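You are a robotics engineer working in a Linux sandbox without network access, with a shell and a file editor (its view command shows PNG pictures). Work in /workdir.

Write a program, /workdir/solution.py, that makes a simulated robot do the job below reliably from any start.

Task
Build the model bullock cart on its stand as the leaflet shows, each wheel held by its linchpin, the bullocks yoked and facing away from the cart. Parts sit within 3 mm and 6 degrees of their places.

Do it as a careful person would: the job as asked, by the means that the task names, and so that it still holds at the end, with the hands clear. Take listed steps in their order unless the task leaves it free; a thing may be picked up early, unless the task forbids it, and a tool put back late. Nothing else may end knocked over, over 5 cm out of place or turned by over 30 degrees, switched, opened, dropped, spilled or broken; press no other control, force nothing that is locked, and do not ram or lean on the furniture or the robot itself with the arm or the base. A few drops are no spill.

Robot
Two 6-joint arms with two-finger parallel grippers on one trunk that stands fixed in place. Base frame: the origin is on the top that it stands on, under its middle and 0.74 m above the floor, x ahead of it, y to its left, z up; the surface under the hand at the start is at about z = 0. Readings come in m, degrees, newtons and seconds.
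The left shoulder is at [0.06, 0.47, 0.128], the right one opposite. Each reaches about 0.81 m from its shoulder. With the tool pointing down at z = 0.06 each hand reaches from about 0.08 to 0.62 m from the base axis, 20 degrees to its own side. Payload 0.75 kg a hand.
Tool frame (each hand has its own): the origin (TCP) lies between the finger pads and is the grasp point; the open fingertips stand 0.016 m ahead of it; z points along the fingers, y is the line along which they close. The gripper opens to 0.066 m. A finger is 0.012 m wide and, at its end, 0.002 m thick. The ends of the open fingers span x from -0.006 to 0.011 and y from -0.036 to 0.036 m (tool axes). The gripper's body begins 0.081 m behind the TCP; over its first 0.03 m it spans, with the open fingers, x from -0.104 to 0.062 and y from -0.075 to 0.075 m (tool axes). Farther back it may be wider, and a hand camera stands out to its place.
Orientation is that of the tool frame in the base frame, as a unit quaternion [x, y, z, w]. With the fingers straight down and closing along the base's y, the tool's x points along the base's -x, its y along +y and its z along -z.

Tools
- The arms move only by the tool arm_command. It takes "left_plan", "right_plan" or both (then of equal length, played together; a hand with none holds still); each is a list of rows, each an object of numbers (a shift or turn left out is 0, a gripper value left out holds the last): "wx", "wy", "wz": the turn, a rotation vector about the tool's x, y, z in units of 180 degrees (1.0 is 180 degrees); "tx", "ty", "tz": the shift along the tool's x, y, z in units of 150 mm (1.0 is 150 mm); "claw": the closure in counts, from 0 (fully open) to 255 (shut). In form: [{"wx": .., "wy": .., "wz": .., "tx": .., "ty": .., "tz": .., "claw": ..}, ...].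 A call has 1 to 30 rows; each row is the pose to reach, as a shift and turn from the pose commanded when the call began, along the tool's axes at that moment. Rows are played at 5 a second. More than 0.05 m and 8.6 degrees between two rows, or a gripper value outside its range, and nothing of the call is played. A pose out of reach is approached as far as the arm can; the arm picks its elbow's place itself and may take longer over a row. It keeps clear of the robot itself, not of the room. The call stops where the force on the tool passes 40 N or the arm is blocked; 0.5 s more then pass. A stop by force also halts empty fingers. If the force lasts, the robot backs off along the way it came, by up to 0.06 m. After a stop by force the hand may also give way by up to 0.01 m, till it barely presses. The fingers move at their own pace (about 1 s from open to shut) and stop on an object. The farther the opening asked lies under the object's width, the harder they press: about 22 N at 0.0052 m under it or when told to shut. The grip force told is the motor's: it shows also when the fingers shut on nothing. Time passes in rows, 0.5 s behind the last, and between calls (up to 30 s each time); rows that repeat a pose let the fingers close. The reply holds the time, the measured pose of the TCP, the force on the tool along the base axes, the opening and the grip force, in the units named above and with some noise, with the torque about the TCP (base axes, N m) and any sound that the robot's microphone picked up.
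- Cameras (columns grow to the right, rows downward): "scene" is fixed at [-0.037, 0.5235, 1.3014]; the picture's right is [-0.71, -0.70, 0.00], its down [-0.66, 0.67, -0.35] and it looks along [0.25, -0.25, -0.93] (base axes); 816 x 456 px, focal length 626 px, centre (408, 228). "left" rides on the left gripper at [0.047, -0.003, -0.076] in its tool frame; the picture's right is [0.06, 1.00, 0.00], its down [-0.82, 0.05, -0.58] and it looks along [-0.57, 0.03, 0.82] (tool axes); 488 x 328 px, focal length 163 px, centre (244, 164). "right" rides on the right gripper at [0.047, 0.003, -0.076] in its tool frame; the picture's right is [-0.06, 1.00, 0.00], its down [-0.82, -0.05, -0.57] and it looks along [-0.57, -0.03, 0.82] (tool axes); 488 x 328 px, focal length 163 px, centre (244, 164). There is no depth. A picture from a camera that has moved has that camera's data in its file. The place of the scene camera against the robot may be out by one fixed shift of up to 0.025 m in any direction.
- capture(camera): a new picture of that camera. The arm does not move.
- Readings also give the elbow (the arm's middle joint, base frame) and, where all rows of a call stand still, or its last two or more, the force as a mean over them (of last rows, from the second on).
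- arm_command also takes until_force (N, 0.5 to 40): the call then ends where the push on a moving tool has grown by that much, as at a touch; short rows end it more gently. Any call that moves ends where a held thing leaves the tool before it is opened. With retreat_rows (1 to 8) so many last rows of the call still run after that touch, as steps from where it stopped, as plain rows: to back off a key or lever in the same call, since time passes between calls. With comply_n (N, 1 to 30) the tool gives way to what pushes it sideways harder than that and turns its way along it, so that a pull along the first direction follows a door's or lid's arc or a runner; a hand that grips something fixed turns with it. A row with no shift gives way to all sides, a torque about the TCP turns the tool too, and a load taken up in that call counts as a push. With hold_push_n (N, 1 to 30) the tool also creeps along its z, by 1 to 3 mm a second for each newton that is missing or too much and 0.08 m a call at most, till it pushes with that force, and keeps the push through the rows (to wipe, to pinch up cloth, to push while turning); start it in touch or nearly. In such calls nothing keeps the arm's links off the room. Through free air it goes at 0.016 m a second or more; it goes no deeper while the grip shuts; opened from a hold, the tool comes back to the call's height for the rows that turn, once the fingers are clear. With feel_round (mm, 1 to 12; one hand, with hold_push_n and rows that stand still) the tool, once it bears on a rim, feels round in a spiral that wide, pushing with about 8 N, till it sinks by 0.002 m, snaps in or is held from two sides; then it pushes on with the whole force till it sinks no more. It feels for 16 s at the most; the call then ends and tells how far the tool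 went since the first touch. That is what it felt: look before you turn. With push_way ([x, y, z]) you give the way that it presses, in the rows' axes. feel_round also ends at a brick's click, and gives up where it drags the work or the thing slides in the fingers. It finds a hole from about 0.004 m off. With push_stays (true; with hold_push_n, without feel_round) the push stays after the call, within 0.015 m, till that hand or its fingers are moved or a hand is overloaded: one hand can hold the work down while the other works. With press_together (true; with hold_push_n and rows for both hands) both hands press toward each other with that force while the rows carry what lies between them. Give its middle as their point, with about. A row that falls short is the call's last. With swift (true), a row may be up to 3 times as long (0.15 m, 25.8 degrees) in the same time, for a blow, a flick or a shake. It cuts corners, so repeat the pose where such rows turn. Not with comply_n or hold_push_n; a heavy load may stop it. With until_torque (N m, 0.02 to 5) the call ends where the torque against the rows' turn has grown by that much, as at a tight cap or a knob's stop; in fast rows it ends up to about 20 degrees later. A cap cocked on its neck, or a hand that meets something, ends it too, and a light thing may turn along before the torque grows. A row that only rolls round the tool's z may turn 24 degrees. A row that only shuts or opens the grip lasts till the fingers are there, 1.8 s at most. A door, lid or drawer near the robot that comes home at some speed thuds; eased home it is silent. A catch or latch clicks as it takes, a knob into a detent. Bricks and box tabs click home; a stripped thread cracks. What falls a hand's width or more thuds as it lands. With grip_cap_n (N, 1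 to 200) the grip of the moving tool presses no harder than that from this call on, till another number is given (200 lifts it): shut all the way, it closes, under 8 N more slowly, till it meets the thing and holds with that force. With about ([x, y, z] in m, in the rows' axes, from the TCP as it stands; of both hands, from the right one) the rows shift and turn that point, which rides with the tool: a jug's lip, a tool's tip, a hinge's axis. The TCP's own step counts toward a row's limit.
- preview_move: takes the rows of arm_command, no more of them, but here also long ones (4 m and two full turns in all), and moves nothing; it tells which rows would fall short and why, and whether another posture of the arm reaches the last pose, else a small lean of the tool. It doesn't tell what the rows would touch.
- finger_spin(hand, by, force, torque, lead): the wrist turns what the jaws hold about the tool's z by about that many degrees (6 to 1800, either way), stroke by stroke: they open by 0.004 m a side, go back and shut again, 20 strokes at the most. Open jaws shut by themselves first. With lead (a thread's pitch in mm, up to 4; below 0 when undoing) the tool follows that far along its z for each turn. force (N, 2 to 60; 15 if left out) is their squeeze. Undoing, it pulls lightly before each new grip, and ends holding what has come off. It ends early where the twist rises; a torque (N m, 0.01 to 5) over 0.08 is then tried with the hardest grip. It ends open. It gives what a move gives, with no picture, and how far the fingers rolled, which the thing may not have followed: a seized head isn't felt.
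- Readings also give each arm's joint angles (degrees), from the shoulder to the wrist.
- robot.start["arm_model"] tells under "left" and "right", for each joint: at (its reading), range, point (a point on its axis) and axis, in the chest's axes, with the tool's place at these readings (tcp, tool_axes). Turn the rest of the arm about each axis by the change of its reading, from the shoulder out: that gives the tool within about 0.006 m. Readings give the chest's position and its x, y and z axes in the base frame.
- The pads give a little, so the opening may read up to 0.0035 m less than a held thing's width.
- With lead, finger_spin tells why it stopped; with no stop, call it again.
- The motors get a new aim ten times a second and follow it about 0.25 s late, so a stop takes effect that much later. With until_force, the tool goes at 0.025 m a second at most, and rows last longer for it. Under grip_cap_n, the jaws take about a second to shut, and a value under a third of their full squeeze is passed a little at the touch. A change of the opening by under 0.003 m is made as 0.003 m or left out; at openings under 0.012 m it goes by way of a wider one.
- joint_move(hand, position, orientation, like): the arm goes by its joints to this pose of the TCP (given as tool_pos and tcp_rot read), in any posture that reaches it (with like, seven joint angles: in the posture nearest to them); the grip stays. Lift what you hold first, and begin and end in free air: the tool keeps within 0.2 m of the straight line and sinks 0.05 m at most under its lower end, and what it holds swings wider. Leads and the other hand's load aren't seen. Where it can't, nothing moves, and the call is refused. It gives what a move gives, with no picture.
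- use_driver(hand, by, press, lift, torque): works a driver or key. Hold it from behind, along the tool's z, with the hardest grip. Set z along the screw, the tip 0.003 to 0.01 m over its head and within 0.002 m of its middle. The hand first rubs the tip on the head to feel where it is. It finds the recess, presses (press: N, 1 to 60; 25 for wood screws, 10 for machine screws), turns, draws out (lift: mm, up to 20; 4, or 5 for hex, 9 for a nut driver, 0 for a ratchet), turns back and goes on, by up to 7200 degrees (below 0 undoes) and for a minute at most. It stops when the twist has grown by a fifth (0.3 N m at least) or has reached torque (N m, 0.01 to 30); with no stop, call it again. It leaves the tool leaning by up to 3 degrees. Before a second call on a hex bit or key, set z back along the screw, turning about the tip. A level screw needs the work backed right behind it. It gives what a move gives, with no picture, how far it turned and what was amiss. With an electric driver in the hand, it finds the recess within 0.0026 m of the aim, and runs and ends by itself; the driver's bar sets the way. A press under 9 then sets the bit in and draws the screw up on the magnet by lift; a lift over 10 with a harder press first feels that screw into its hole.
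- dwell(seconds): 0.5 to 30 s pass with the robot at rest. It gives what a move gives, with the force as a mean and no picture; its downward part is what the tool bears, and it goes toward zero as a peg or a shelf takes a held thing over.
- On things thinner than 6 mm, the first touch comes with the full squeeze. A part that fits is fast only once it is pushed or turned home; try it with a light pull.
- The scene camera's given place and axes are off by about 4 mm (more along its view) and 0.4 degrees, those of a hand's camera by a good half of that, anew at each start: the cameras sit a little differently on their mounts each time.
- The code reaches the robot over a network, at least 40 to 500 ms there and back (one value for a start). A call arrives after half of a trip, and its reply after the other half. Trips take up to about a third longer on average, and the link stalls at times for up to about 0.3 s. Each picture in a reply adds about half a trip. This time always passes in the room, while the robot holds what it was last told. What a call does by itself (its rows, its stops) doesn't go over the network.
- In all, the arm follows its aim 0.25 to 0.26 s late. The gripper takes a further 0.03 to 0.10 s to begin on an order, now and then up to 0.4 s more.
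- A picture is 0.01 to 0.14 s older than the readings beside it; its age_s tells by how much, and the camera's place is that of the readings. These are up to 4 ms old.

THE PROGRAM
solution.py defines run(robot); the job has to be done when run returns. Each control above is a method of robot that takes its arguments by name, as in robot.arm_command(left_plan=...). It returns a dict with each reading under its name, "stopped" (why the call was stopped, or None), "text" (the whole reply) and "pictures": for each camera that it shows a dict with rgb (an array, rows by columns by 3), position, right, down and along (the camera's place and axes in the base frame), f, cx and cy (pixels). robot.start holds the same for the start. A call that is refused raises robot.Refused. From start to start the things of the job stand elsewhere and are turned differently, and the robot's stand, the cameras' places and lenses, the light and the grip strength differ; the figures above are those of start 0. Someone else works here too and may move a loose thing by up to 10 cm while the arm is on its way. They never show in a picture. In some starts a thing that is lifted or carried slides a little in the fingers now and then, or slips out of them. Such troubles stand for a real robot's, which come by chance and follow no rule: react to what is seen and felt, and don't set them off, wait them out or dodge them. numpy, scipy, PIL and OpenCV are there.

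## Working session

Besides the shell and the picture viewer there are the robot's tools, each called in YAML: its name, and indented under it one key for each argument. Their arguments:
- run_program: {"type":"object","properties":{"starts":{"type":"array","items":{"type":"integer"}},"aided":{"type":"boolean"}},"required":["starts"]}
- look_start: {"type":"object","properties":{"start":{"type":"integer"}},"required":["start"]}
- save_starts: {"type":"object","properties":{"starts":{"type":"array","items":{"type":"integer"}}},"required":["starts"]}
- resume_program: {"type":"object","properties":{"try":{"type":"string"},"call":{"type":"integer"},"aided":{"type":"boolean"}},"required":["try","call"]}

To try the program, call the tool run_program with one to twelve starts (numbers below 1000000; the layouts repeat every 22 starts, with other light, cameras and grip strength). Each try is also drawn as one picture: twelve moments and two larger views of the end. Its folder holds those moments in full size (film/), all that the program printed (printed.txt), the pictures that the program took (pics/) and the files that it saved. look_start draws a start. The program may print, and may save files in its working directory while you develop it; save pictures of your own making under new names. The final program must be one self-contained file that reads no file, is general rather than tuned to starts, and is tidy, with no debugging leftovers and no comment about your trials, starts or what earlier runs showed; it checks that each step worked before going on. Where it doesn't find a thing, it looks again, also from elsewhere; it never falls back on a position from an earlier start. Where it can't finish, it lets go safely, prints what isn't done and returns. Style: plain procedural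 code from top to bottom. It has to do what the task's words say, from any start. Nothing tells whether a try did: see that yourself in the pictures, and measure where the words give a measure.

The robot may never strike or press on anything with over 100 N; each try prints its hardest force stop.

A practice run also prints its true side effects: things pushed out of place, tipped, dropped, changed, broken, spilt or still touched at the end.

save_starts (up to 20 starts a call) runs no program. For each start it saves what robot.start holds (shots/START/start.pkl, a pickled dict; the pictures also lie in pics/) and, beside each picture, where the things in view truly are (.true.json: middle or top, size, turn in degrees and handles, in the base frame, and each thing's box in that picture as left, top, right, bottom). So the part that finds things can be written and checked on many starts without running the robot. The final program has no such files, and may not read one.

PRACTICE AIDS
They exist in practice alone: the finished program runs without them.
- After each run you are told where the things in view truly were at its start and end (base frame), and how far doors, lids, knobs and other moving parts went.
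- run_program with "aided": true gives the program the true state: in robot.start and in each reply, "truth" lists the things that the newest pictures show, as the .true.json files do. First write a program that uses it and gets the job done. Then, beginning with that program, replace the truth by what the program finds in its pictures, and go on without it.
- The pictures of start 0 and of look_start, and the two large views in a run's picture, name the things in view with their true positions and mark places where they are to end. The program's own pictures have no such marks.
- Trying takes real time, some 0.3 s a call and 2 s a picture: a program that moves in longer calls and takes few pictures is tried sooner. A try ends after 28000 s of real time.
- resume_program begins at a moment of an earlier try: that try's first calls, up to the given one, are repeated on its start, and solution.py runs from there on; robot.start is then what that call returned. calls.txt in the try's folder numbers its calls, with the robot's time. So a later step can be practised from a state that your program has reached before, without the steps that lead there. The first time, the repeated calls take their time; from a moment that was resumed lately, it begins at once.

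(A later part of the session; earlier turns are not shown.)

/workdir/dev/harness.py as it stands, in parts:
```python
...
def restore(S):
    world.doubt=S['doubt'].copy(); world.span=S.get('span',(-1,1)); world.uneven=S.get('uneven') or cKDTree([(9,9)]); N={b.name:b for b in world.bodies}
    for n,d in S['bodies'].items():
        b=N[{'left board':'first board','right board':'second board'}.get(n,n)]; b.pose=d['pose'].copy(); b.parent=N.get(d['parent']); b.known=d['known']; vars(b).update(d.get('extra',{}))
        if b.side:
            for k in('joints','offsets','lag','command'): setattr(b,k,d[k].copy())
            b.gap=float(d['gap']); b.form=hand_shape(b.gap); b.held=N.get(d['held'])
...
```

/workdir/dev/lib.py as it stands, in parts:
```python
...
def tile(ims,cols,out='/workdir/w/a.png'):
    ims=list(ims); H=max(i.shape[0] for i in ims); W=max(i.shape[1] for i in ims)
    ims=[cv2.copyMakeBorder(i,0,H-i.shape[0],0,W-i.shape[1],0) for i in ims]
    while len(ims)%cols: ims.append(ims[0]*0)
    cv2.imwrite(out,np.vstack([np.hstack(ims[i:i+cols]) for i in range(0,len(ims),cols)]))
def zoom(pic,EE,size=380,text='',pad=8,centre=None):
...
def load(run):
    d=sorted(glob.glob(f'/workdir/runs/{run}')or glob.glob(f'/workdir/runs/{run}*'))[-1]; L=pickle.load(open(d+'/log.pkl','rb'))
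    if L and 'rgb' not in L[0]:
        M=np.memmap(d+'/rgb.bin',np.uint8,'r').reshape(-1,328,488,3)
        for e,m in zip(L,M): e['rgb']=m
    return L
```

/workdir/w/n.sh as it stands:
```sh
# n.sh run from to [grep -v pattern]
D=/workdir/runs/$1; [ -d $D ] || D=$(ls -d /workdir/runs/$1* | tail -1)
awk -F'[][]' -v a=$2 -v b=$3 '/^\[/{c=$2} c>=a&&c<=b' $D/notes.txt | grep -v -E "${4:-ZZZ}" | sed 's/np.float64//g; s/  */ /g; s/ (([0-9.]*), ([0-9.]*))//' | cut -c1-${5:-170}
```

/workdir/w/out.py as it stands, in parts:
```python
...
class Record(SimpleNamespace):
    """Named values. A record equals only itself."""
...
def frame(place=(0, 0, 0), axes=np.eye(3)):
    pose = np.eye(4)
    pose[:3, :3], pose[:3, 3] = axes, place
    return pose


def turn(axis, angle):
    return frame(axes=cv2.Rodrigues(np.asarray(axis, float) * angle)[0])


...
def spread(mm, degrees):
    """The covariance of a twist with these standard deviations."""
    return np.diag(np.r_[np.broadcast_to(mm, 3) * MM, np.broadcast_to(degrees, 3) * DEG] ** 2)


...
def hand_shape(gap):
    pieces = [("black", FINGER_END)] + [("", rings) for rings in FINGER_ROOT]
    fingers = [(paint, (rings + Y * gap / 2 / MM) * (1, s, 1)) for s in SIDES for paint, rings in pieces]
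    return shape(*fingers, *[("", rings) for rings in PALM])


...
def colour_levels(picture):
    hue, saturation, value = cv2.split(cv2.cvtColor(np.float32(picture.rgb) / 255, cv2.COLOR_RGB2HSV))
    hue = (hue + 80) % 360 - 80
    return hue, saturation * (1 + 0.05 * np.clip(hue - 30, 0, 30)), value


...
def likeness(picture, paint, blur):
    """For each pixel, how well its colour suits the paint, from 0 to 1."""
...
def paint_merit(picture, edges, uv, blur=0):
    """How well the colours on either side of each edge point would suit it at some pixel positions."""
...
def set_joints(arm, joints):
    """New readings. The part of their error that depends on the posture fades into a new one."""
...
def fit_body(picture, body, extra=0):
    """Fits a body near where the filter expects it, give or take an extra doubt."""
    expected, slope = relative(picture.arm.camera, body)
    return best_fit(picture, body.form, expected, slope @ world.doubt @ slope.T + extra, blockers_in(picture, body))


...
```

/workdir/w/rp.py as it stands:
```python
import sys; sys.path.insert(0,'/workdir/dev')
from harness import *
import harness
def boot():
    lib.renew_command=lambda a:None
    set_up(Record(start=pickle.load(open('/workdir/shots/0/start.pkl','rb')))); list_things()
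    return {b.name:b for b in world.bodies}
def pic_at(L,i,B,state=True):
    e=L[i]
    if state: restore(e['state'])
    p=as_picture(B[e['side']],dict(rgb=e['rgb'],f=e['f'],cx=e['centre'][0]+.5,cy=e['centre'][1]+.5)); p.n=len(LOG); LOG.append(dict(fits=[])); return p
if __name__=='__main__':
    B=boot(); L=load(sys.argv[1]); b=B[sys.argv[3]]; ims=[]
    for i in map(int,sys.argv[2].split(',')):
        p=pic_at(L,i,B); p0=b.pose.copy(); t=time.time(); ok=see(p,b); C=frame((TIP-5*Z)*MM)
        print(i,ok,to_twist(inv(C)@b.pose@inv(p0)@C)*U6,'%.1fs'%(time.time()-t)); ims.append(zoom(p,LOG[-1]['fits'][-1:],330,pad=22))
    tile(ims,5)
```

run_program:
  starts: [2,3,4,5,6,7,9,11]
  aided: true

```text
start 2: the program ran to its end; ended at 2088 s after 1040 calls; force stops 1, the hardest at 40 N; side effects: none; picture: runs/035_start2/film.png
truly, at the start (base frame, m): cart stand middle [0.316, 0.207, 0.04], turned -85.0 degrees; cart wheel middle [0.405, 0.525, 0.044], turned 0.0 degrees; brass linchpin middle [0.209, 0.56, 0.02], turned -42.0 degrees; cart side rail middle [0.411, -0.116, 0.026], turned -89.0 degrees; cart wheel middle [0.405, 0.45, 0.044], turned 0.0 degrees; brass linchpin middle [0.195, 0.461, 0.006], turned 5.0 degrees; cart side rail middle [0.412, -0.171, 0.026], turned -89.0 degrees; white toy bullock middle [0.394, 0.37, 0.047], turned -90.0 degrees; black toy bullock middle [0.41, -0.056, 0.047], turned -89.0 degrees; cart bed middle [0.344, 0.008, 0.035], turned -89.0 degrees; cart yoke middle [0.261, -0.123, 0.027], turned -89.0 degrees; green peg doll middle [0.233, 0.616, 0.021], turned 3.0 degrees; cart body board middle [0.34, -0.072, 0.011], turned -89.0 degrees; green cloth middle [0.388, -0.278, 0.024],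 its own corners [[0.388, -0.267, 0.001], [0.304, -0.326, 0.002], [0.439, -0.246, 0.033], [0.515, -0.295, 0.001]], 17% lying open; cart leaflet middle [0.605, 0.2, 0.133], turned -90.0 degrees; yellow plug middle [0.259, -0.392, 0.02], turned -90.0 degrees
truly, at the end (base frame, m): cart stand middle [0.316, 0.207, 0.04], turned -85.0 degrees; cart wheel middle [0.377, 0.256, 0.057], turned -175.0 degrees; cart side rail middle [0.389, 0.235, 0.094], turned 94.0 degrees; cart wheel middle [0.384, 0.168, 0.057], turned -175.0 degrees; brass linchpin middle [0.385, 0.152, 0.068], turned 113.0 degrees; cart side rail middle [0.392, 0.189, 0.094], turned 94.0 degrees; white toy bullock middle [0.23, 0.231, 0.051], turned -85.0 degrees; black toy bullock middle [0.236, 0.167, 0.051], turned -85.0 degrees; cart bed middle [0.325, 0.208, 0.081], turned -86.0 degrees; cart yoke middle [0.219, 0.201, 0.085], turned 96.0 degrees; green peg doll middle [0.331, 0.209, 0.093], turned 148.0 degrees; yellow plug middle [0.259, -0.434, 0.02], turned -90.0 degrees; yellow plug middle [0.259, -0.392, 0.02], turned -90.0 degrees; green plug middle [0.259, -0.476, 0.02], turned -90.0 degrees; green plug middle [0.259, -0.518, 0.02], turned -90.0 degrees; cart wheel board middle [0.345, 0.45, 0.007], turned -90.0 degrees
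[149] the left arm was stopped near its goal
[621] something is in the way of the left hand
[776] miss yoke 13.07
[866] the fingers missed the doll
[870] looking for doll
Stopped: the doll is nowhere to be seen
Not in place: doll

start 3: the program ran to its end; ended at 1125 s after 543 calls; force stops 0; side effects: none; picture: runs/035_start3/film.png
truly, at the start (base frame, m): cart stand middle [0.325, 0.208, 0.04], turned -83.0 degrees; cart wheel middle [0.405, 0.525, 0.044], turned 0.0 degrees; cart side rail middle [0.375, -0.112, 0.026], turned -89.0 degrees; cart wheel middle [0.405, 0.45, 0.044], turned 0.0 degrees; cart side rail middle [0.375, -0.167, 0.026], turned -89.0 degrees; white toy bullock middle [0.394, 0.37, 0.047], turned -90.0 degrees; black toy bullock middle [0.374, -0.052, 0.047], turned -89.0 degrees; cart bed middle [0.308, 0.012, 0.035], turned -89.0 degrees; cart yoke middle [0.225, -0.118, 0.027], turned -89.0 degrees; green peg doll middle [0.398, 0.641, 0.021], turned 108.0 degrees; cart body board middle [0.304, -0.068, 0.011], turned -89.0 degrees; green cloth middle [0.388, -0.278, 0.024], its own corners [[0.388, -0.267, 0.001], [0.304, -0.326, 0.002], [0.439, -0.246, 0.033], [0.515, -0.295, 0.001]], 17% lying open; cart leaflet middle [0.6, 0.144, 0.133], turned -91.0 degrees; cart wheel board middle [0.345, 0.45, 0.007], turned -90.0 degrees; yellow plug middle [0.259, -0.392, 0.02], turned -90.0 degrees; yellow lead middle [0.381, -0.413, 0.016]
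truly, at the end (base frame, m): cart stand middle [0.325, 0.208, 0.04], turned -83.0 degrees; cart side rail middle [0.375, -0.112, 0.026], turned -89.0 degrees; cart wheel middle [0.395, 0.171, 0.057], turned 7.0 degrees; cart side rail middle [0.375, -0.167, 0.026], turned -89.0 degrees; white toy bullock middle [0.239, 0.23, 0.051], turned -83.0 degrees; black toy bullock middle [0.247, 0.166, 0.051], turned -83.0 degrees; cart bed middle [0.235, 0.095, 0.014], turned 122.0 degrees; cart yoke middle [0.225, -0.118, 0.027], turned -89.0 degrees; green peg doll middle [0.398, 0.641, 0.021], turned 108.0 degrees; yellow plug middle [0.259, -0.434, 0.02], turned -90.0 degrees; yellow plug middle [0.259, -0.392, 0.02], turned -90.0 degrees; green plug middle [0.259, -0.476, 0.02], turned -90.0 degrees; green plug middle [0.259, -0.518, 0.02], turned -90.0 degrees; cart wheel board middle [0.345, 0.45, 0.007], turned -90.0 degrees; narrow lead board middle [0.355, -0.455, 0.007], turned -90.0 degrees; yellow lead middle [0.381, -0.413, 0.016]
[150] the left arm was stopped near its goal
[503] the part has slipped out of the left hand
[503] looking for bed
[513] no way to take the bed
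[515] no way to take the bed
[517] no way to take the bed
[519] no way to take the bed
[521] no way to take the bed
[523] no way to take the bed
[525] no way to take the bed
[527] no way to take the bed
[529] no way to take the bed
[531] no way to take the bed
[533] no way to take the bed
[535] no way to take the bed
[537] no way to take the bed
[539] no way to take the bed
[541] no way to take the bed
Stopped: no way to take the bed
Not in place: bed, left rail, right rail, doll, yoke

start 4: the program ran to its end; ended at 1685 s after 847 calls; force stops 0; side effects: none; picture: runs/035_start4/film.png
truly, at the start (base frame, m): cart stand middle [0.344, 0.19, 0.04], turned -95.0 degrees; cart wheel middle [0.405, 0.525, 0.044], turned 0.0 degrees; brass linchpin middle [0.292, 0.599, 0.006], turned 34.0 degrees; cart side rail middle [0.409, -0.106, 0.026], turned -88.0 degrees; cart wheel middle [0.405, 0.45, 0.044], turned 0.0 degrees; brass linchpin middle [0.191, 0.495, 0.006], turned 173.0 degrees; cart side rail middle [0.411, -0.161, 0.026], turned -88.0 degrees; white toy bullock middle [0.394, 0.37, 0.047], turned -90.0 degrees; black toy bullock middle [0.407, -0.046, 0.047], turned -88.0 degrees; cart bed middle [0.34, 0.017, 0.035], turned -88.0 degrees; cart yoke middle [0.26, -0.115, 0.027], turned -88.0 degrees; green peg doll middle [0.194, 0.544, 0.021], turned 98.0 degrees; cart body board middle [0.338, -0.063, 0.011], turned -88.0 degrees; green cloth middle [0.388, -0.278, 0.024], its own corners [[0.387, -0.268, 0.001], [0.304, -0.326, 0.002], [0.439, -0.246, 0.033], [0.515, -0.295, 0.001]], 17% lying open; cart leaflet middle [0.607, 0.204, 0.133], turned -91.0 degrees; yellow plug middle [0.259, -0.392, 0.02], turned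 -90.0 degrees
truly, at the end (base frame, m): cart stand middle [0.344, 0.19, 0.04], turned -95.0 degrees; cart wheel middle [0.412, 0.23, 0.057], turned 175.0 degrees; brass linchpin middle [0.413, 0.244, 0.068], turned 46.0 degrees; cart side rail middle [0.421, 0.206, 0.094], turned 84.0 degrees; white toy bullock middle [0.264, 0.229, 0.051], turned -95.0 degrees; black toy bullock middle [0.259, 0.165, 0.051], turned -95.0 degrees; cart bed middle [0.354, 0.191, 0.081], turned -96.0 degrees; cart yoke middle [0.247, 0.203, 0.085], turned 84.0 degrees; green peg doll middle [0.358, 0.191, 0.093], turned -83.0 degrees; yellow plug middle [0.259, -0.434, 0.02], turned -90.0 degrees; yellow plug middle [0.259, -0.392, 0.02], turned -90.0 degrees; green plug middle [0.259, -0.476, 0.02], turned -90.0 degrees; cart wheel board middle [0.345, 0.45, 0.007], turned -90.0 degrees; green plug middle [0.259, -0.518, 0.02], turned -90.0 degrees; narrow lead board middle [0.355, -0.455, 0.007], turned -90.0 degrees; yellow lead middle [0.381, -0.413, 0.016]
[218] the left arm was stopped near its goal
[396] something is in the way of the left hand
The cart is built.

start 5: the program ran to its end; ended at 714 s after 498 calls; force stops 0; side effects: none; picture: runs/035_start5/film.png
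truly, at the start (base frame, m): cart stand middle [0.335, 0.168, 0.04], turned -88.0 degrees; cart wheel middle [0.405, 0.475, 0.044], turned 0.0 degrees; brass linchpin middle [0.247, 0.537, 0.006], turned -101.0 degrees; cart side rail middle [0.365, -0.139, 0.026], turned -79.0 degrees; cart wheel middle [0.405, 0.4, 0.044], turned 0.0 degrees; brass linchpin middle [0.174, 0.415, 0.006], turned 142.0 degrees; cart side rail middle [0.375, -0.193, 0.026], turned -79.0 degrees; white toy bullock middle [0.394, 0.32, 0.047], turned -90.0 degrees; black toy bullock middle [0.353, -0.08, 0.047], turned -79.0 degrees; cart bed middle [0.277, -0.029, 0.035], turned -79.0 degrees; cart yoke middle [0.218, -0.172, 0.027], turned -79.0 degrees; green peg doll middle [0.39, 0.543, 0.021], turned 131.0 degrees; cart body board middle [0.287, -0.108, 0.011], turned -79.0 degrees; green cloth middle [0.388, -0.328, 0.024], its own corners [[0.388, -0.317, 0.001], [0.304, -0.376, 0.002], [0.439, -0.296, 0.033], [0.515, -0.345, 0.001]], 17% lying open; cart leaflet middle [0.601, 0.113, 0.133], turned -90.0 degrees; cart wheel board middle [0.345, 0.4, 0.007], turned -90.0 degrees
truly, at the end (base frame, m): cart stand middle [0.335, 0.168, 0.04], turned -88.0 degrees; brass linchpin middle [0.247, 0.537, 0.006], turned -101.0 degrees; cart side rail middle [0.365, -0.139, 0.026], turned -79.0 degrees; cart wheel middle [0.401, 0.126, 0.057], turned -178.0 degrees; cart side rail middle [0.375, -0.193, 0.026], turned -79.0 degrees; white toy bullock middle [0.394, 0.32, 0.047], turned -90.0 degrees; black toy bullock middle [0.353, -0.08, 0.047], turned -79.0 degrees; cart bed middle [0.277, -0.029, 0.035], turned -79.0 degrees; cart yoke middle [0.218, -0.172, 0.027], turned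 -79.0 degrees; green peg doll middle [0.39, 0.543, 0.021], turned 131.0 degrees; yellow plug middle [0.259, -0.442, 0.02], turned -90.0 degrees; yellow plug middle [0.259, -0.484, 0.02], turned -90.0 degrees; cart wheel board middle [0.345, 0.4, 0.007], turned -90.0 degrees; green plug middle [0.259, -0.526, 0.02], turned -90.0 degrees; yellow lead middle [0.381, -0.463, 0.016]; narrow lead board middle [0.355, -0.505, 0.007], turned -90.0 degrees
[191] the left arm was stopped on its way
[204] no way to take the left linchpin
[214] no way to take the left linchpin
[222] no way to take the left linchpin
[233] the left arm was stopped near its goal
[244] no way to take the left linchpin
[256] no way to take the left linchpin
[274] the left arm was stopped on its way
[294] no way to take the left linchpin
[313] no way to take the left linchpin
[329] no way to take the left linchpin
[343] the left arm was stopped near its goal
[466] no way to take the right linchpin
[468] no way to take the right linchpin
[470] no way to take the right linchpin
[472] no way to take the right linchpin
[474] no way to take the right linchpin
[476] no way to take the right linchpin
[478] no way to take the right linchpin
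[480] no way to take the right linchpin
[482] no way to take the right linchpin
[484] no way to take the right linchpin
[486] no way to take the right linchpin
[488] no way to take the right linchpin
[490] no way to take the right linchpin
[492] no way to take the right linchpin
[494] no way to take the right linchpin
[496] no way to take the right linchpin
Stopped: no way to take the right linchpin
Not in place: right linchpin, white bullock, black bullock, bed, left rail, right rail, doll, yoke

start 6: the program ran to its end; ended at 1638 s after 892 calls; force stops 0; side effects: none; picture: runs/035_start6/film.png
truly, at the start (base frame, m): cart stand middle [0.322, 0.146, 0.04], turned -90.0 degrees; cart wheel middle [0.405, 0.475, 0.044], turned 0.0 degrees; brass linchpin middle [0.215, 0.569, 0.006], turned -89.0 degrees; cart side rail middle [0.395, -0.157, 0.026], turned -88.0 degrees; cart wheel middle [0.405, 0.4, 0.044], turned 0.0 degrees; brass linchpin middle [0.195, 0.435, 0.006], turned -10.0 degrees; cart side rail middle [0.396, -0.212, 0.026], turned -88.0 degrees; white toy bullock middle [0.394, 0.32, 0.047], turned -90.0 degrees; black toy bullock middle [0.392, -0.097, 0.047], turned -88.0 degrees; cart bed middle [0.326, -0.034, 0.035], turned -88.0 degrees; cart yoke middle [0.245, -0.167, 0.027], turned -88.0 degrees; green peg doll middle [0.266, 0.593, 0.021], turned 29.0 degrees; green cloth middle [0.388, -0.328, 0.024], its own corners [[0.388, -0.317, 0.001], [0.304, -0.376, 0.002], [0.439, -0.296, 0.033], [0.515, -0.345, 0.001]], 17% lying open; cart body board middle [0.324, -0.115, 0.011], turned -88.0 degrees; cart leaflet middle [0.605, 0.15, 0.133], turned -90.0 degrees; yellow plug middle [0.259, -0.442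, 0.02], turned -90.0 degrees
truly, at the end (base frame, m): cart stand middle [0.322, 0.146, 0.04], turned -90.0 degrees; cart wheel middle [0.387, 0.102, 0.057], turned 0.0 degrees; cart side rail middle [0.397, 0.169, 0.094], turned 91.0 degrees; cart wheel middle [0.387, 0.192, 0.057], turned 0.0 degrees; brass linchpin middle [0.388, 0.087, 0.068], turned -99.0 degrees; cart side rail middle [0.398, 0.125, 0.094], turned 91.0 degrees; white toy bullock middle [0.239, 0.178, 0.051], turned -90.0 degrees; black toy bullock middle [0.24, 0.113, 0.051], turned -90.0 degrees; cart bed middle [0.332, 0.146, 0.081], turned -89.0 degrees; cart yoke middle [0.225, 0.144, 0.085], turned 91.0 degrees; green peg doll middle [0.337, 0.146, 0.093], turned 151.0 degrees; yellow plug middle [0.259, -0.442, 0.02], turned -90.0 degrees; yellow plug middle [0.259, -0.484, 0.02], turned -90.0 degrees; cart wheel board middle [0.345, 0.4, 0.007], turned -90.0 degrees; green plug middle [0.259, -0.526, 0.02], turned -90.0 degrees; yellow lead middle [0.381, -0.463, 0.016]
[149] the left linchpin is not where it was
The cart is built.

start 7: the program ran to its end; ended at 2029 s after 962 calls; force stops 0; side effects: none; picture: runs/035_start7/film.png
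truly, at the start (base frame, m): cart stand middle [0.315, 0.193, 0.04], turned -89.0 degrees; cart wheel middle [0.405, 0.525, 0.044], turned 0.0 degrees; brass linchpin middle [0.19, 0.601, 0.006], turned -143.0 degrees; cart side rail middle [0.408, -0.102, 0.026], turned -86.0 degrees; cart wheel middle [0.405, 0.45, 0.044], turned 0.0 degrees; brass linchpin middle [0.265, 0.47, 0.023], turned -90.0 degrees; cart side rail middle [0.412, -0.157, 0.026], turned -86.0 degrees; white toy bullock middle [0.394, 0.37, 0.047], turned -90.0 degrees; black toy bullock middle [0.404, -0.042, 0.047], turned -86.0 degrees; cart bed middle [0.335, 0.018, 0.035], turned -86.0 degrees; cart yoke middle [0.259, -0.117, 0.027], turned -86.0 degrees; green peg doll middle [0.295, 0.631, 0.021], turned -43.0 degrees; cart body board middle [0.336, -0.062, 0.011], turned -86.0 degrees; cart leaflet middle [0.601, 0.168, 0.133], turned -89.0 degrees; green cloth middle [0.388, -0.278, 0.024], its own corners [[0.387, -0.268, 0.001], [0.304, -0.326, 0.002], [0.439, -0.246, 0.033], [0.515, -0.295, 0.001]], 17% lying open; cart wheel board middle [0.345, 0.45, 0.007], turned -90.0 degrees
truly, at the end (base frame, m): cart stand middle [0.322, 0.18, 0.04], turned -95.0 degrees; cart wheel middle [0.391, 0.219, 0.057], turned 175.0 degrees; white toy bullock middle [0.242, 0.219, 0.051], turned -95.0 degrees; black toy bullock middle [0.237, 0.155, 0.051], turned -95.0 degrees; cart bed middle [0.332, 0.18, 0.081], turned -95.0 degrees; cart yoke middle [0.226, 0.189, 0.085], turned 85.0 degrees; yellow plug middle [0.259, -0.434, 0.02], turned -90.0 degrees; yellow plug middle [0.259, -0.392, 0.02], turned -90.0 degrees; green plug middle [0.259, -0.476, 0.02], turned -90.0 degrees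; green plug middle [0.259, -0.518, 0.02], turned -90.0 degrees; cart wheel board middle [0.345, 0.45, 0.007], turned -90.0 degrees; narrow lead board middle [0.355, -0.455, 0.007], turned -90.0 degrees; yellow lead middle [0.381, -0.413, 0.016]; green lead middle [0.381, -0.497, 0.016]; green cloth middle [0.388, -0.278, 0.024], its own corners [[0.387, -0.268, 0.001], [0.304, -0.326, 0.002], [0.439, -0.246, 0.033], [0.515, -0.295, 0.001]], 17% lying open; white plug middle [0.259, 0.704, 0.02], turned -90.0 degrees
[129] miss right wheel 23.06
[842] the fingers missed the doll
[888] miss doll 7.28
The cart is built.

start 9: the program ran to its end; ended at 517 s after 248 calls; force stops 0; side effects: none; picture: runs/035_start9/film.png
truly, at the start (base frame, m): cart stand middle [0.313, 0.19, 0.04], turned -94.0 degrees; cart wheel middle [0.405, 0.525, 0.044], turned 0.0 degrees; cart side rail middle [0.374, -0.11, 0.026], turned -93.0 degrees; cart wheel middle [0.405, 0.45, 0.044], turned 0.0 degrees; brass linchpin middle [0.185, 0.47, 0.006], turned -142.0 degrees; cart side rail middle [0.371, -0.165, 0.026], turned -93.0 degrees; white toy bullock middle [0.394, 0.37, 0.047], turned -90.0 degrees; black toy bullock middle [0.376, -0.05, 0.047], turned -93.0 degrees; cart bed middle [0.315, 0.018, 0.035], turned -93.0 degrees; cart yoke middle [0.224, -0.107, 0.027], turned -93.0 degrees; green peg doll middle [0.265, 0.4, 0.025], turned -90.0 degrees; cart body board middle [0.306, -0.061, 0.011], turned -93.0 degrees; green cloth middle [0.388, -0.278, 0.024], its own corners [[0.387, -0.268, 0.001], [0.304, -0.326, 0.002], [0.439, -0.246, 0.033], [0.515, -0.295, 0.001]], 17% lying open; cart leaflet middle [0.606, 0.206, 0.133], turned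 -89.0 degrees; yellow plug middle [0.259, -0.392, 0.02], turned -90.0 degrees; yellow lead middle [0.381, -0.413, 0.016]
truly, at the end (base frame, m): cart stand middle [0.313, 0.19, 0.04], turned -94.0 degrees; cart wheel middle [0.405, 0.525, 0.044], turned 0.0 degrees; brass linchpin middle [0.262, 0.596, 0.006], turned 63.0 degrees; cart side rail middle [0.374, -0.11, 0.026], turned -93.0 degrees; cart wheel middle [0.405, 0.45, 0.044], turned 0.0 degrees; brass linchpin middle [0.185, 0.47, 0.006], turned -142.0 degrees; cart side rail middle [0.371, -0.165, 0.026], turned -93.0 degrees; white toy bullock middle [0.394, 0.37, 0.047], turned -90.0 degrees; black toy bullock middle [0.376, -0.05, 0.047], turned -93.0 degrees; cart bed middle [0.315, 0.018, 0.035], turned -93.0 degrees; cart yoke middle [0.224, -0.107, 0.027], turned -93.0 degrees; green peg doll middle [0.265, 0.4, 0.025], turned -90.0 degrees; yellow plug middle [0.259, -0.434, 0.02], turned -90.0 degrees; yellow plug middle [0.259, -0.392, 0.02], turned -90.0 degrees; green plug middle [0.259, -0.476, 0.02], turned -90.0 degrees; green plug middle [0.259, -0.518, 0.02], turned -90.0 degrees
Stopped: the right wheel is nowhere to be seen
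Not in place: left wheel, right wheel, left linchpin, right linchpin, white bullock, black bullock, bed, left rail, right rail, doll, yoke

start 11: the program ran to its end; ended at 516 s after 601 calls; force stops 0; side effects: none; picture: runs/035_start11/film.png
truly, at the start (base frame, m): cart stand middle [0.327, 0.206, 0.04], turned -84.0 degrees; cart wheel middle [0.405, 0.525, 0.044], turned 0.0 degrees; brass linchpin middle [0.194, 0.584, 0.006], turned -178.0 degrees; cart side rail middle [0.414, -0.115, 0.026], turned -87.0 degrees; cart wheel middle [0.405, 0.45, 0.044], turned 0.0 degrees; brass linchpin middle [0.191, 0.428, 0.006], turned -141.0 degrees; cart side rail middle [0.416, -0.17, 0.026], turned -87.0 degrees; white toy bullock middle [0.394, 0.37, 0.047], turned -90.0 degrees; black toy bullock middle [0.411, -0.056, 0.047], turned -87.0 degrees; cart bed middle [0.343, 0.006, 0.035], turned -87.0 degrees; cart yoke middle [0.264, -0.127, 0.027], turned -87.0 degrees; green peg doll middle [0.265, 0.4, 0.025], turned -90.0 degrees; cart body board middle [0.342, -0.074, 0.011], turned -87.0 degrees; green cloth middle [0.388, -0.278, 0.024], its own corners [[0.387, -0.268, 0.001], [0.304, -0.326, 0.002], [0.439, -0.246, 0.033], [0.515, -0.295, 0.001]], 17% lying open; cart leaflet middle [0.605, 0.2, 0.133], turned -90.0 degrees; yellow plug middle [0.259, -0.392, 0.02], turned -90.0 degrees
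truly, at the end (base frame, m): cart stand middle [0.327, 0.206, 0.04], turned -84.0 degrees; cart side rail middle [0.414, -0.115, 0.026], turned -87.0 degrees; cart wheel middle [0.387, 0.256, 0.057], turned -174.0 degrees; brass linchpin middle [0.191, 0.428, 0.006], turned -141.0 degrees; cart side rail middle [0.416, -0.17, 0.026], turned -87.0 degrees; white toy bullock middle [0.394, 0.37, 0.047], turned -90.0 degrees; black toy bullock middle [0.411, -0.056, 0.047], turned -87.0 degrees; cart bed middle [0.343, 0.006, 0.035], turned -87.0 degrees; cart yoke middle [0.264, -0.127, 0.027], turned -87.0 degrees; green peg doll middle [0.265, 0.4, 0.025], turned -90.0 degrees; yellow plug middle [0.259, -0.392, 0.02], turned -90.0 degrees; yellow plug middle [0.259, -0.434, 0.02], turned -90.0 degrees; green plug middle [0.259, -0.476, 0.02], turned -90.0 degrees; green plug middle [0.259, -0.518, 0.02], turned -90.0 degrees; cart wheel board middle [0.345, 0.45, 0.007], turned -90.0 degrees; yellow lead middle [0.381, -0.413, 0.016]
[264] no way to take the right linchpin
[285] no way to take the right linchpin
[311] no way to take the right linchpin
[339] no way to take the right linchpin
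[358] no way to take the right linchpin
[377] no way to take the right linchpin
[397] no way to take the right linchpin
[414] no way to take the right linchpin
[428] no way to take the right linchpin
[449] no way to take the right linchpin
[467] no way to take the right linchpin
[488] no way to take the right linchpin
[518] no way to take the right linchpin
[543] no way to take the right linchpin
[574] no way to take the right linchpin
[599] no way to take the right linchpin
Stopped: no way to take the right linchpin
Not in place: right linchpin, white bullock, black bullock, bed, left rail, right rail, doll, yoke
```

```bash
cd /workdir; sh w/n.sh 035_start9 0 60 'settle|views| pic' 130 | head -20; sh w/n.sh 035_start9 60 999 'settle|views| pic' 130 | head -12; cat w/v.py
```

```text
[50] identify stand True [8.96 8.21 7.83 7.16 7.05 6.99 6.74 6.04 5.78 5.39 5.15 3.19] [319.42 186.54 38.89]
[50] identify first board True [7.09 6.97 6.71 6.38 6.36 5.8 4.03 3.48 2.62 2.45 2.44 0.75] [308.72 -64.37 6.74]
[50] identify second board True [6.01 4.92 4.83 4.63 4.19 3.74 2.53 1.32] [352.04 446.32 6.74]
[50] identify bed True [8.3 6.96 6.96 5.65 5.59] [317.9 15.15 34.82]
[50] identify white bullock True [2.58 2.55 1.56 1.48 0.81] [404.14 365.41 46.69]
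[50] identify black bullock True [2.76 2.53 2.36 1.72 1.39] [381.29 -54.18 46.8 ]
[50] identify yoke True [ 2.63 2.57 2.32 1.74 -0.08] [ 225.12 -109.4 26.44]
[50] identify left rail True [5.09 4.82 3.78 3.3 2.6 ] [ 371.98 -168.32 25.25]
[50] identify right rail True [4.06 3.75 3.33 3.18 2.46] [ 375.46 -113.7 24.93]
[50] identify left wheel False [ 1.27 0.4 0.21 -0.34] [412.73 445.68 42.29]
[52] identify left wheel False [ 1.27 0.35 0.01 -0.29 -0.38] [412.62 445.84 42.08]
[54] identify left wheel False [ 1.27 0.28 -0.02 -0.12 -0.38] [412.49 445.69 42.56]
[56] identify left wheel False [ 1.99 -0.06 -0.07 -0.16 -0.66] [413.17 520.86 42.61]
[58] identify left wheel False [ 1.81 0.05 -0.02 -0.05 -0.62] [413.15 520.9 42.49]
[60] identify left wheel False [ 1.99 0.02 -0.04 -0.07 -0.62] [413.32 520.97 42.61]
[60] identify left wheel False [ 1.99 0.02 -0.04 -0.07 -0.62] [413.32 520.97 42.61]
[62] identify left wheel True [ 1.99 1.27 -0.01 -0.19 -0.33] [413.29 520.87 43.1 ]
[62] identify right wheel False [ 1.37 -0.07 -0.33 -0.5 -0.75] [412.57 445.62 42.67]
[64] identify right wheel False [ 0.06 -0.14 -0.23 -0.28 -0.65] [412.36 445.85 42.59]
[66] identify right wheel False [ 1.37 -0.01 -0.26 -0.48 -0.63] [412.59 445.65 42.63]
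[70] identify right wheel False [ 1.37 0.03 -0.17 -0.49 -0.74] [412.57 445.69 42.7 ]
[74] identify right wheel False [ 1.37 0.03 -0.17 -0.49 -0.74] [412.57 445.69 42.7 ]
[78] identify right wheel False [ 1.37 -0.04 -0.27 -0.5 -0.59] [412.58 445.69 42.71]
[82] identify right wheel False [ 1.37 -0.04 -0.27 -0.5 -0.59] [412.58 445.69 42.71]
[84] identify right wheel False [ 1.37 -0.04 -0.27 -0.5 -0.59] [412.58 445.69 42.71]
[88] identify right wheel False [ 1.37 -0.04 -0.27 -0.5 -0.59] [412.58 445.69 42.71]
[92] identify right wheel False [ 1.37 -0.04 -0.27 -0.5 -0.59] [412.58 445.69 42.71]
# v.py run idx,idx,a-b [size] [cols] [name to zoom on|-] 
import sys; sys.path.insert(0,'/workdir/dev')
from lib import *
L=load(sys.argv[1])
I=[]
for s in sys.argv[2].split(','):
    I+=list(range(int(s.split('-')[0]),int(s.split('-')[1])+1)) if '-' in s else [int(s)]
size=float(sys.argv[3]) if len(sys.argv)>3 else 1; cols=int(sys.argv[4]) if len(sys.argv)>4 else 3; name=sys.argv[5] if len(sys.argv)>5 else '-'; bare=len(sys.argv)>6
ims=[]
for i in I:
    if i>=len(L): continue
    e=L[i]; p=Record(rgb=e['rgb']); F=e['fits']
    if name=='-': ims.append(draw(p,[] if bare else F,size,text=f"{i} {e['side'][0]} "+' '.join(f.name[:6]+('' if f.ok else '!') for f in F)))
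    else:
        C=[f for f in F if name in f.name]
        if C: ims.append(zoom(p,[] if bare else F,int(size),f"{i} {e['side'][0]} "+C[-1].text,pad=22,centre=C[-1:]))
tile(ims,cols)
```

```bash
cd /workdir; sh w/n.sh 035_start2 770 880 'settle|views|^left|^right|^chest' 130 | grep -v 'aim\|pic.*yoke' | head -70
```

```text
[776] entered [13.07 1.48 1.26] hand [ 0.62 1.53 -13.09 1.13 -0.45 -0.32]
[776] miss yoke 13.07
[785] entered [10.82 0.23 0.44] hand [ -0.09 0.19 -10.81 0.01 0.43 -0.05]
[788] entered [1.65 0.43 0.23] hand [-0.13 0.35 -1.66 -0.13 -0.17 0.07]
[791] entered [0.94 0.69 0.28] hand [ 0.18 0.72 -0.96 -0.21 -0.18 0. ]
[796] released True [0.24 0.86 0.65] 0.28
[796] CHECKPOINT 796 yoke done real 1697
[800] inspected True [-0.11 1.3 0.35] 0.66
[802] inspected True [-0.02 1.19 0.22] 0.47
[804] inspected True [0.3 1.16 0.23] 0.59
[806] inspected True [-0.87 0.93 5.07] 0.54
[806] nudge 0 0.66 [ 0. -0.5 -0.87] False
[810] lean [ 1.63 0.15 -0.79] 0.52 TRUE 6 [0.385, 0.152, 0.068]
[813] inspected True [-0.82 0.51 3.14] 0.46
[813] nudge 0 0.27 [ 0. 0.5 -0.87] False
[816] lean [ 1.17 -0.1 -0.51] 0.51 TRUE 4 [0.375, 0.271, 0.068]
[819] inspected True [0.68 0.31 0.65] 0.54
[821] inspected True [-0.06 0.5 0.58] 0.50
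[823] inspected True [-0.05 0.27 0.34] 0.48
[825] pic332 l left rail n228 s0.90 m0.76 e4.5 x1 WIDE 
[825] inspected True [0.91 3.27 9.78] 2.70
[827] pic333 l left rail n203 s0.75 m0.69 e3.8 x2 WIDE 
[827] inspected True [-0.07 0.84 1.48] 2.44
[829] pic334 l left rail n231 s0.76 m0.63 e3.3 x4 WIDE 
[829] inspected True [0.79 0.97 4.15] 1.16
[831] inspected True [0.12 0.84 3.02] 0.56
[833] inspected True [0.12 0.38 0.29] 0.63
[835] inspected True [0.25 0.46 0.36] 0.52
[837] inspected True [-0.28 0.66 0.28] 0.78
[839] inspected True [-0.41 0.67 0.38] 0.66
[841] inspected True [-0.39 0.67 0.36] 0.60
[843] pic341 l doll n44 s0.77 m0.76 e2.1 x2 WIDE 
[843] inspected True [ 0.32 3.04 12.2 ] 3.23
[845] inspected True [-0.06 0.86 0.27] 0.56
[845] review ['doll']
[847] pic343 l doll n49 s0.84 m0.82 e2.6 x4 WIDE 
[847] plan doll left w 14.00 [ 0.22 -0.13 -0.97] 28 1.17 0 [ 0.18 0.01 -0.98]
[850] pic344 l doll n55 s0.93 m0.81 e2.5 x1 WIDE 
[852] pic345 l doll n52 s0.80 m0.70 e1.9 x1 WIDE 
[855] pic346 l doll n53 s0.68 m0.47 e-0.1 x1 WIDE 
[857] pic347 l doll n56 s0.76 m0.58 e1.0 x2 WIDE 
[863] pic348 l bed n559 s0.94 m0.77 e7.9 x2 WIDE 
[863] pic348 l doll n50 s0.71 m0.56 e0.7 x5 WIDE 
[863] at grip [ 2.76 2.32 -2.34 -4.9 15.28 -5.14]
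[864] gap 6.00 14.00
[866] the fingers missed the doll
[866] CHECKPOINT 866 doll real 1763
[868] pic349 l bed n247 s0.88 m0.70 e4.2 x3 WIDE 
[868] pic349 l doll n55 s0.55 m0.43 e-0.3 x9 WIDE REJECT
[870] pic350 l doll n29 s0.36 m0.29 e-1.5 x4 WIDE REJECT
[870] looking for doll
[870] identify doll False [] 
[872] identify doll False [] 
[874] identify doll False [] 
[876] identify doll False [-0.22] [ 364.9 -214.41 23.03]
[878] identify doll False [-0.22] [ 364.89 -214.43 23.04]
[880] identify doll False [-0.22] [ 364.89 -214.43 23.04]
```

```bash
cd /workdir; python3 w/v.py 035_start2 332,333,341-350 300 4 doll; cp w/a.png w/b.png; python3 w/v.py 035_start9 14,16,22,23,24,25 1 3 - bare
```

```text
(no output)
```

View /workdir/w/b.png

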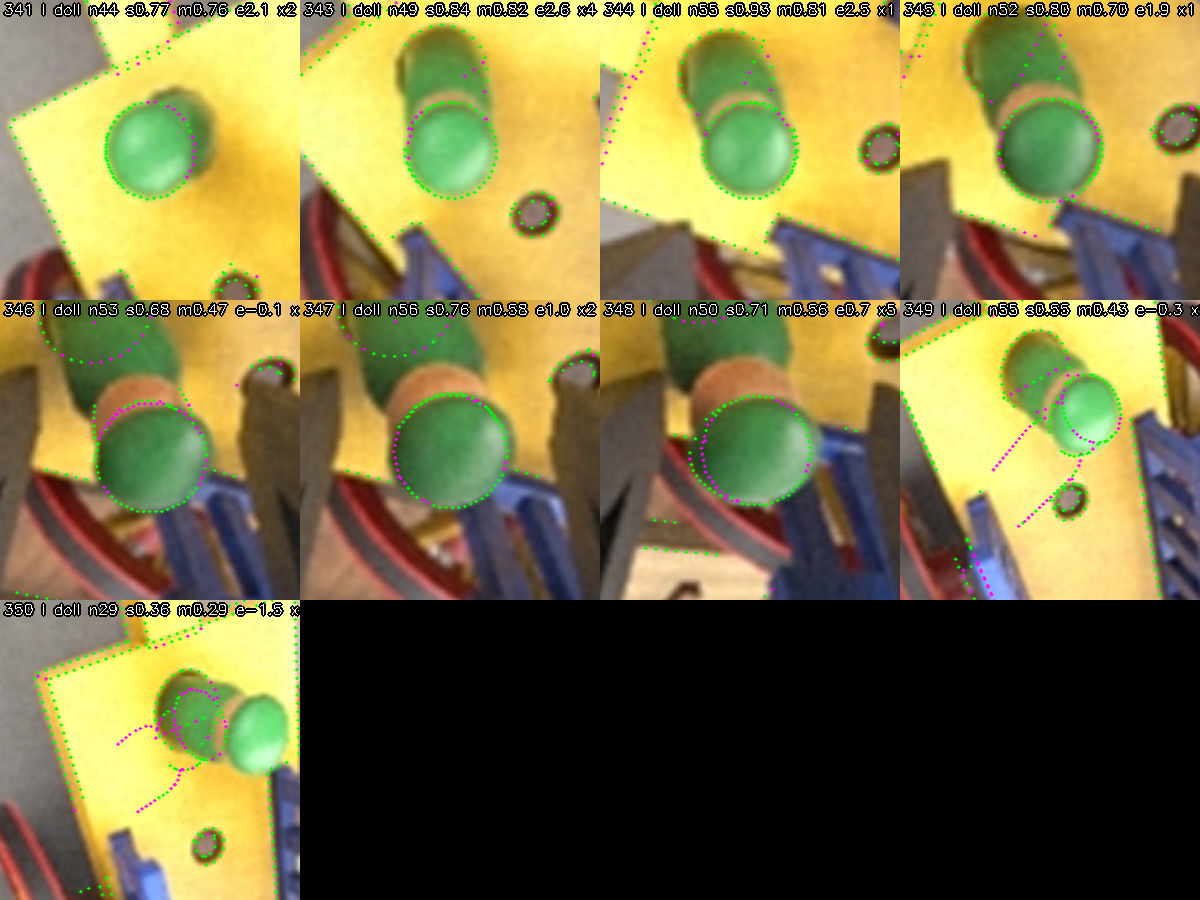

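View /workdir/w/a.png

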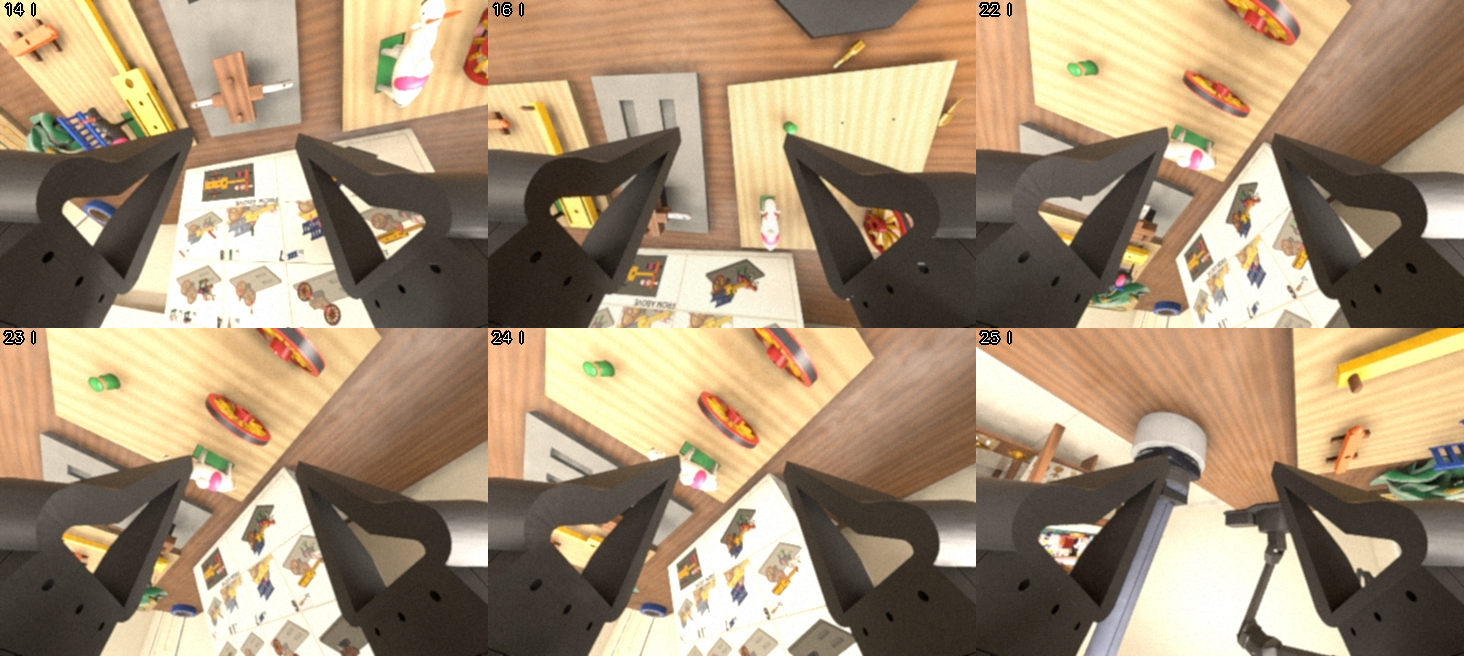

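```bash
cd /workdir; export OMP_NUM_THREADS=1; cat > w/x.py <<'E'
import sys; sys.path.insert(0,'/workdir/w')
from rp import *
B=boot(); L=load('035_start9'); ims=[]
for i in (22,23,17,18,19,20,26,27):
    p=pic_at(L,i,B); T=[t for t in L[i]['truth'] if t['name']=='cart wheel']
    restore(L[40]['state']); 
    for a in world.arms: d=L[i]['state']['bodies'][a.name]; set_joints(a,d['joints']); a.form=hand_shape(float(d['gap']))
    b=B['right wheel']; put(b,frame((.4126,.4457,.0427))@turn(X,np.pi/2),spread(3,2))
    f=fit_body(p,b)
    if not f: continue
    col=paint_merit(p,f.edges,f.edges.uv[:,None])[:,0]
    print(i,f.count,len(f.edges.uv),'s %.2f m %.2f e %.2f col %.2f'%(f.support,f.merit,f.evidence,np.average(col,weights=f.edges.weight)),[(k,round(col[(f.edges.paint==k)&f.edges.outer].mean(),2)) for k in('red','tyre')])
    ims.append(zoom(p,[f.edges],330,pad=10))
    q=Record(rgb=cv2.cvtColor((likeness(p,'tyre',0)*255).astype(np.uint8),cv2.COLOR_GRAY2RGB)); ims.append(zoom(q,[],330,pad=10,centre=[f.edges]))
    if i==22:
        h,s,v=colour_levels(p); m=np.zeros(h.shape,bool); u=f.edges.uv.astype(int); m[u[:,1],u[:,0]]=1
        print(np.c_[h[m],s[m],v[m]][::8].T.round(2))
tile(ims,4)
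E
python3 w/x.py
```

```text
22 108 161 s 0.75 m 0.40 e -0.39 col 0.25 [('red', np.float64(0.58)), ('tyre', np.float64(0.2))]
[[28.62 17.01 20.87 12.96 13.96 14.89 11.28 23.48 17.22 10.   22.03 14.82 18.71 24.67 16.74 16.36 31.48 14.62  9.41 23.08]
 [ 0.47  0.63  0.58  0.7   0.69  0.62  0.66  0.49  0.61  0.62  0.66  0.42  0.69  0.51  0.38  0.43  0.81  0.66  0.65  0.38]
 [ 0.9   0.79  0.62  0.91  0.91  0.84  0.78  0.73  0.74  0.87  0.94  0.78  0.53  0.69  0.88  0.8   0.96  0.93  0.92  0.93]]
23 123 168 s 0.79 m 0.44 e 0.08 col 0.27 [('red', np.float64(0.5)), ('tyre', np.float64(0.2))]
17 113 164 s 0.73 m 0.47 e 0.37 col 0.38 [('red', np.float64(0.92)), ('tyre', np.float64(0.31))]
18 52 70 s 0.76 m 0.52 e 0.32 col 0.41 [('red', np.float64(0.71)), ('tyre', np.float64(0.24))]
20 85 120 s 0.73 m 0.41 e -0.39 col 0.30 [('red', np.float64(1.0)), ('tyre', np.float64(0.2))]
26 82 128 s 0.67 m 0.40 e -0.50 col 0.30 [('red', np.float64(0.6)), ('tyre', np.float64(0.3))]
27 111 145 s 0.76 m 0.46 e 0.21 col 0.33 [('red', np.float64(0.71)), ('tyre', np.float64(0.24))]
```

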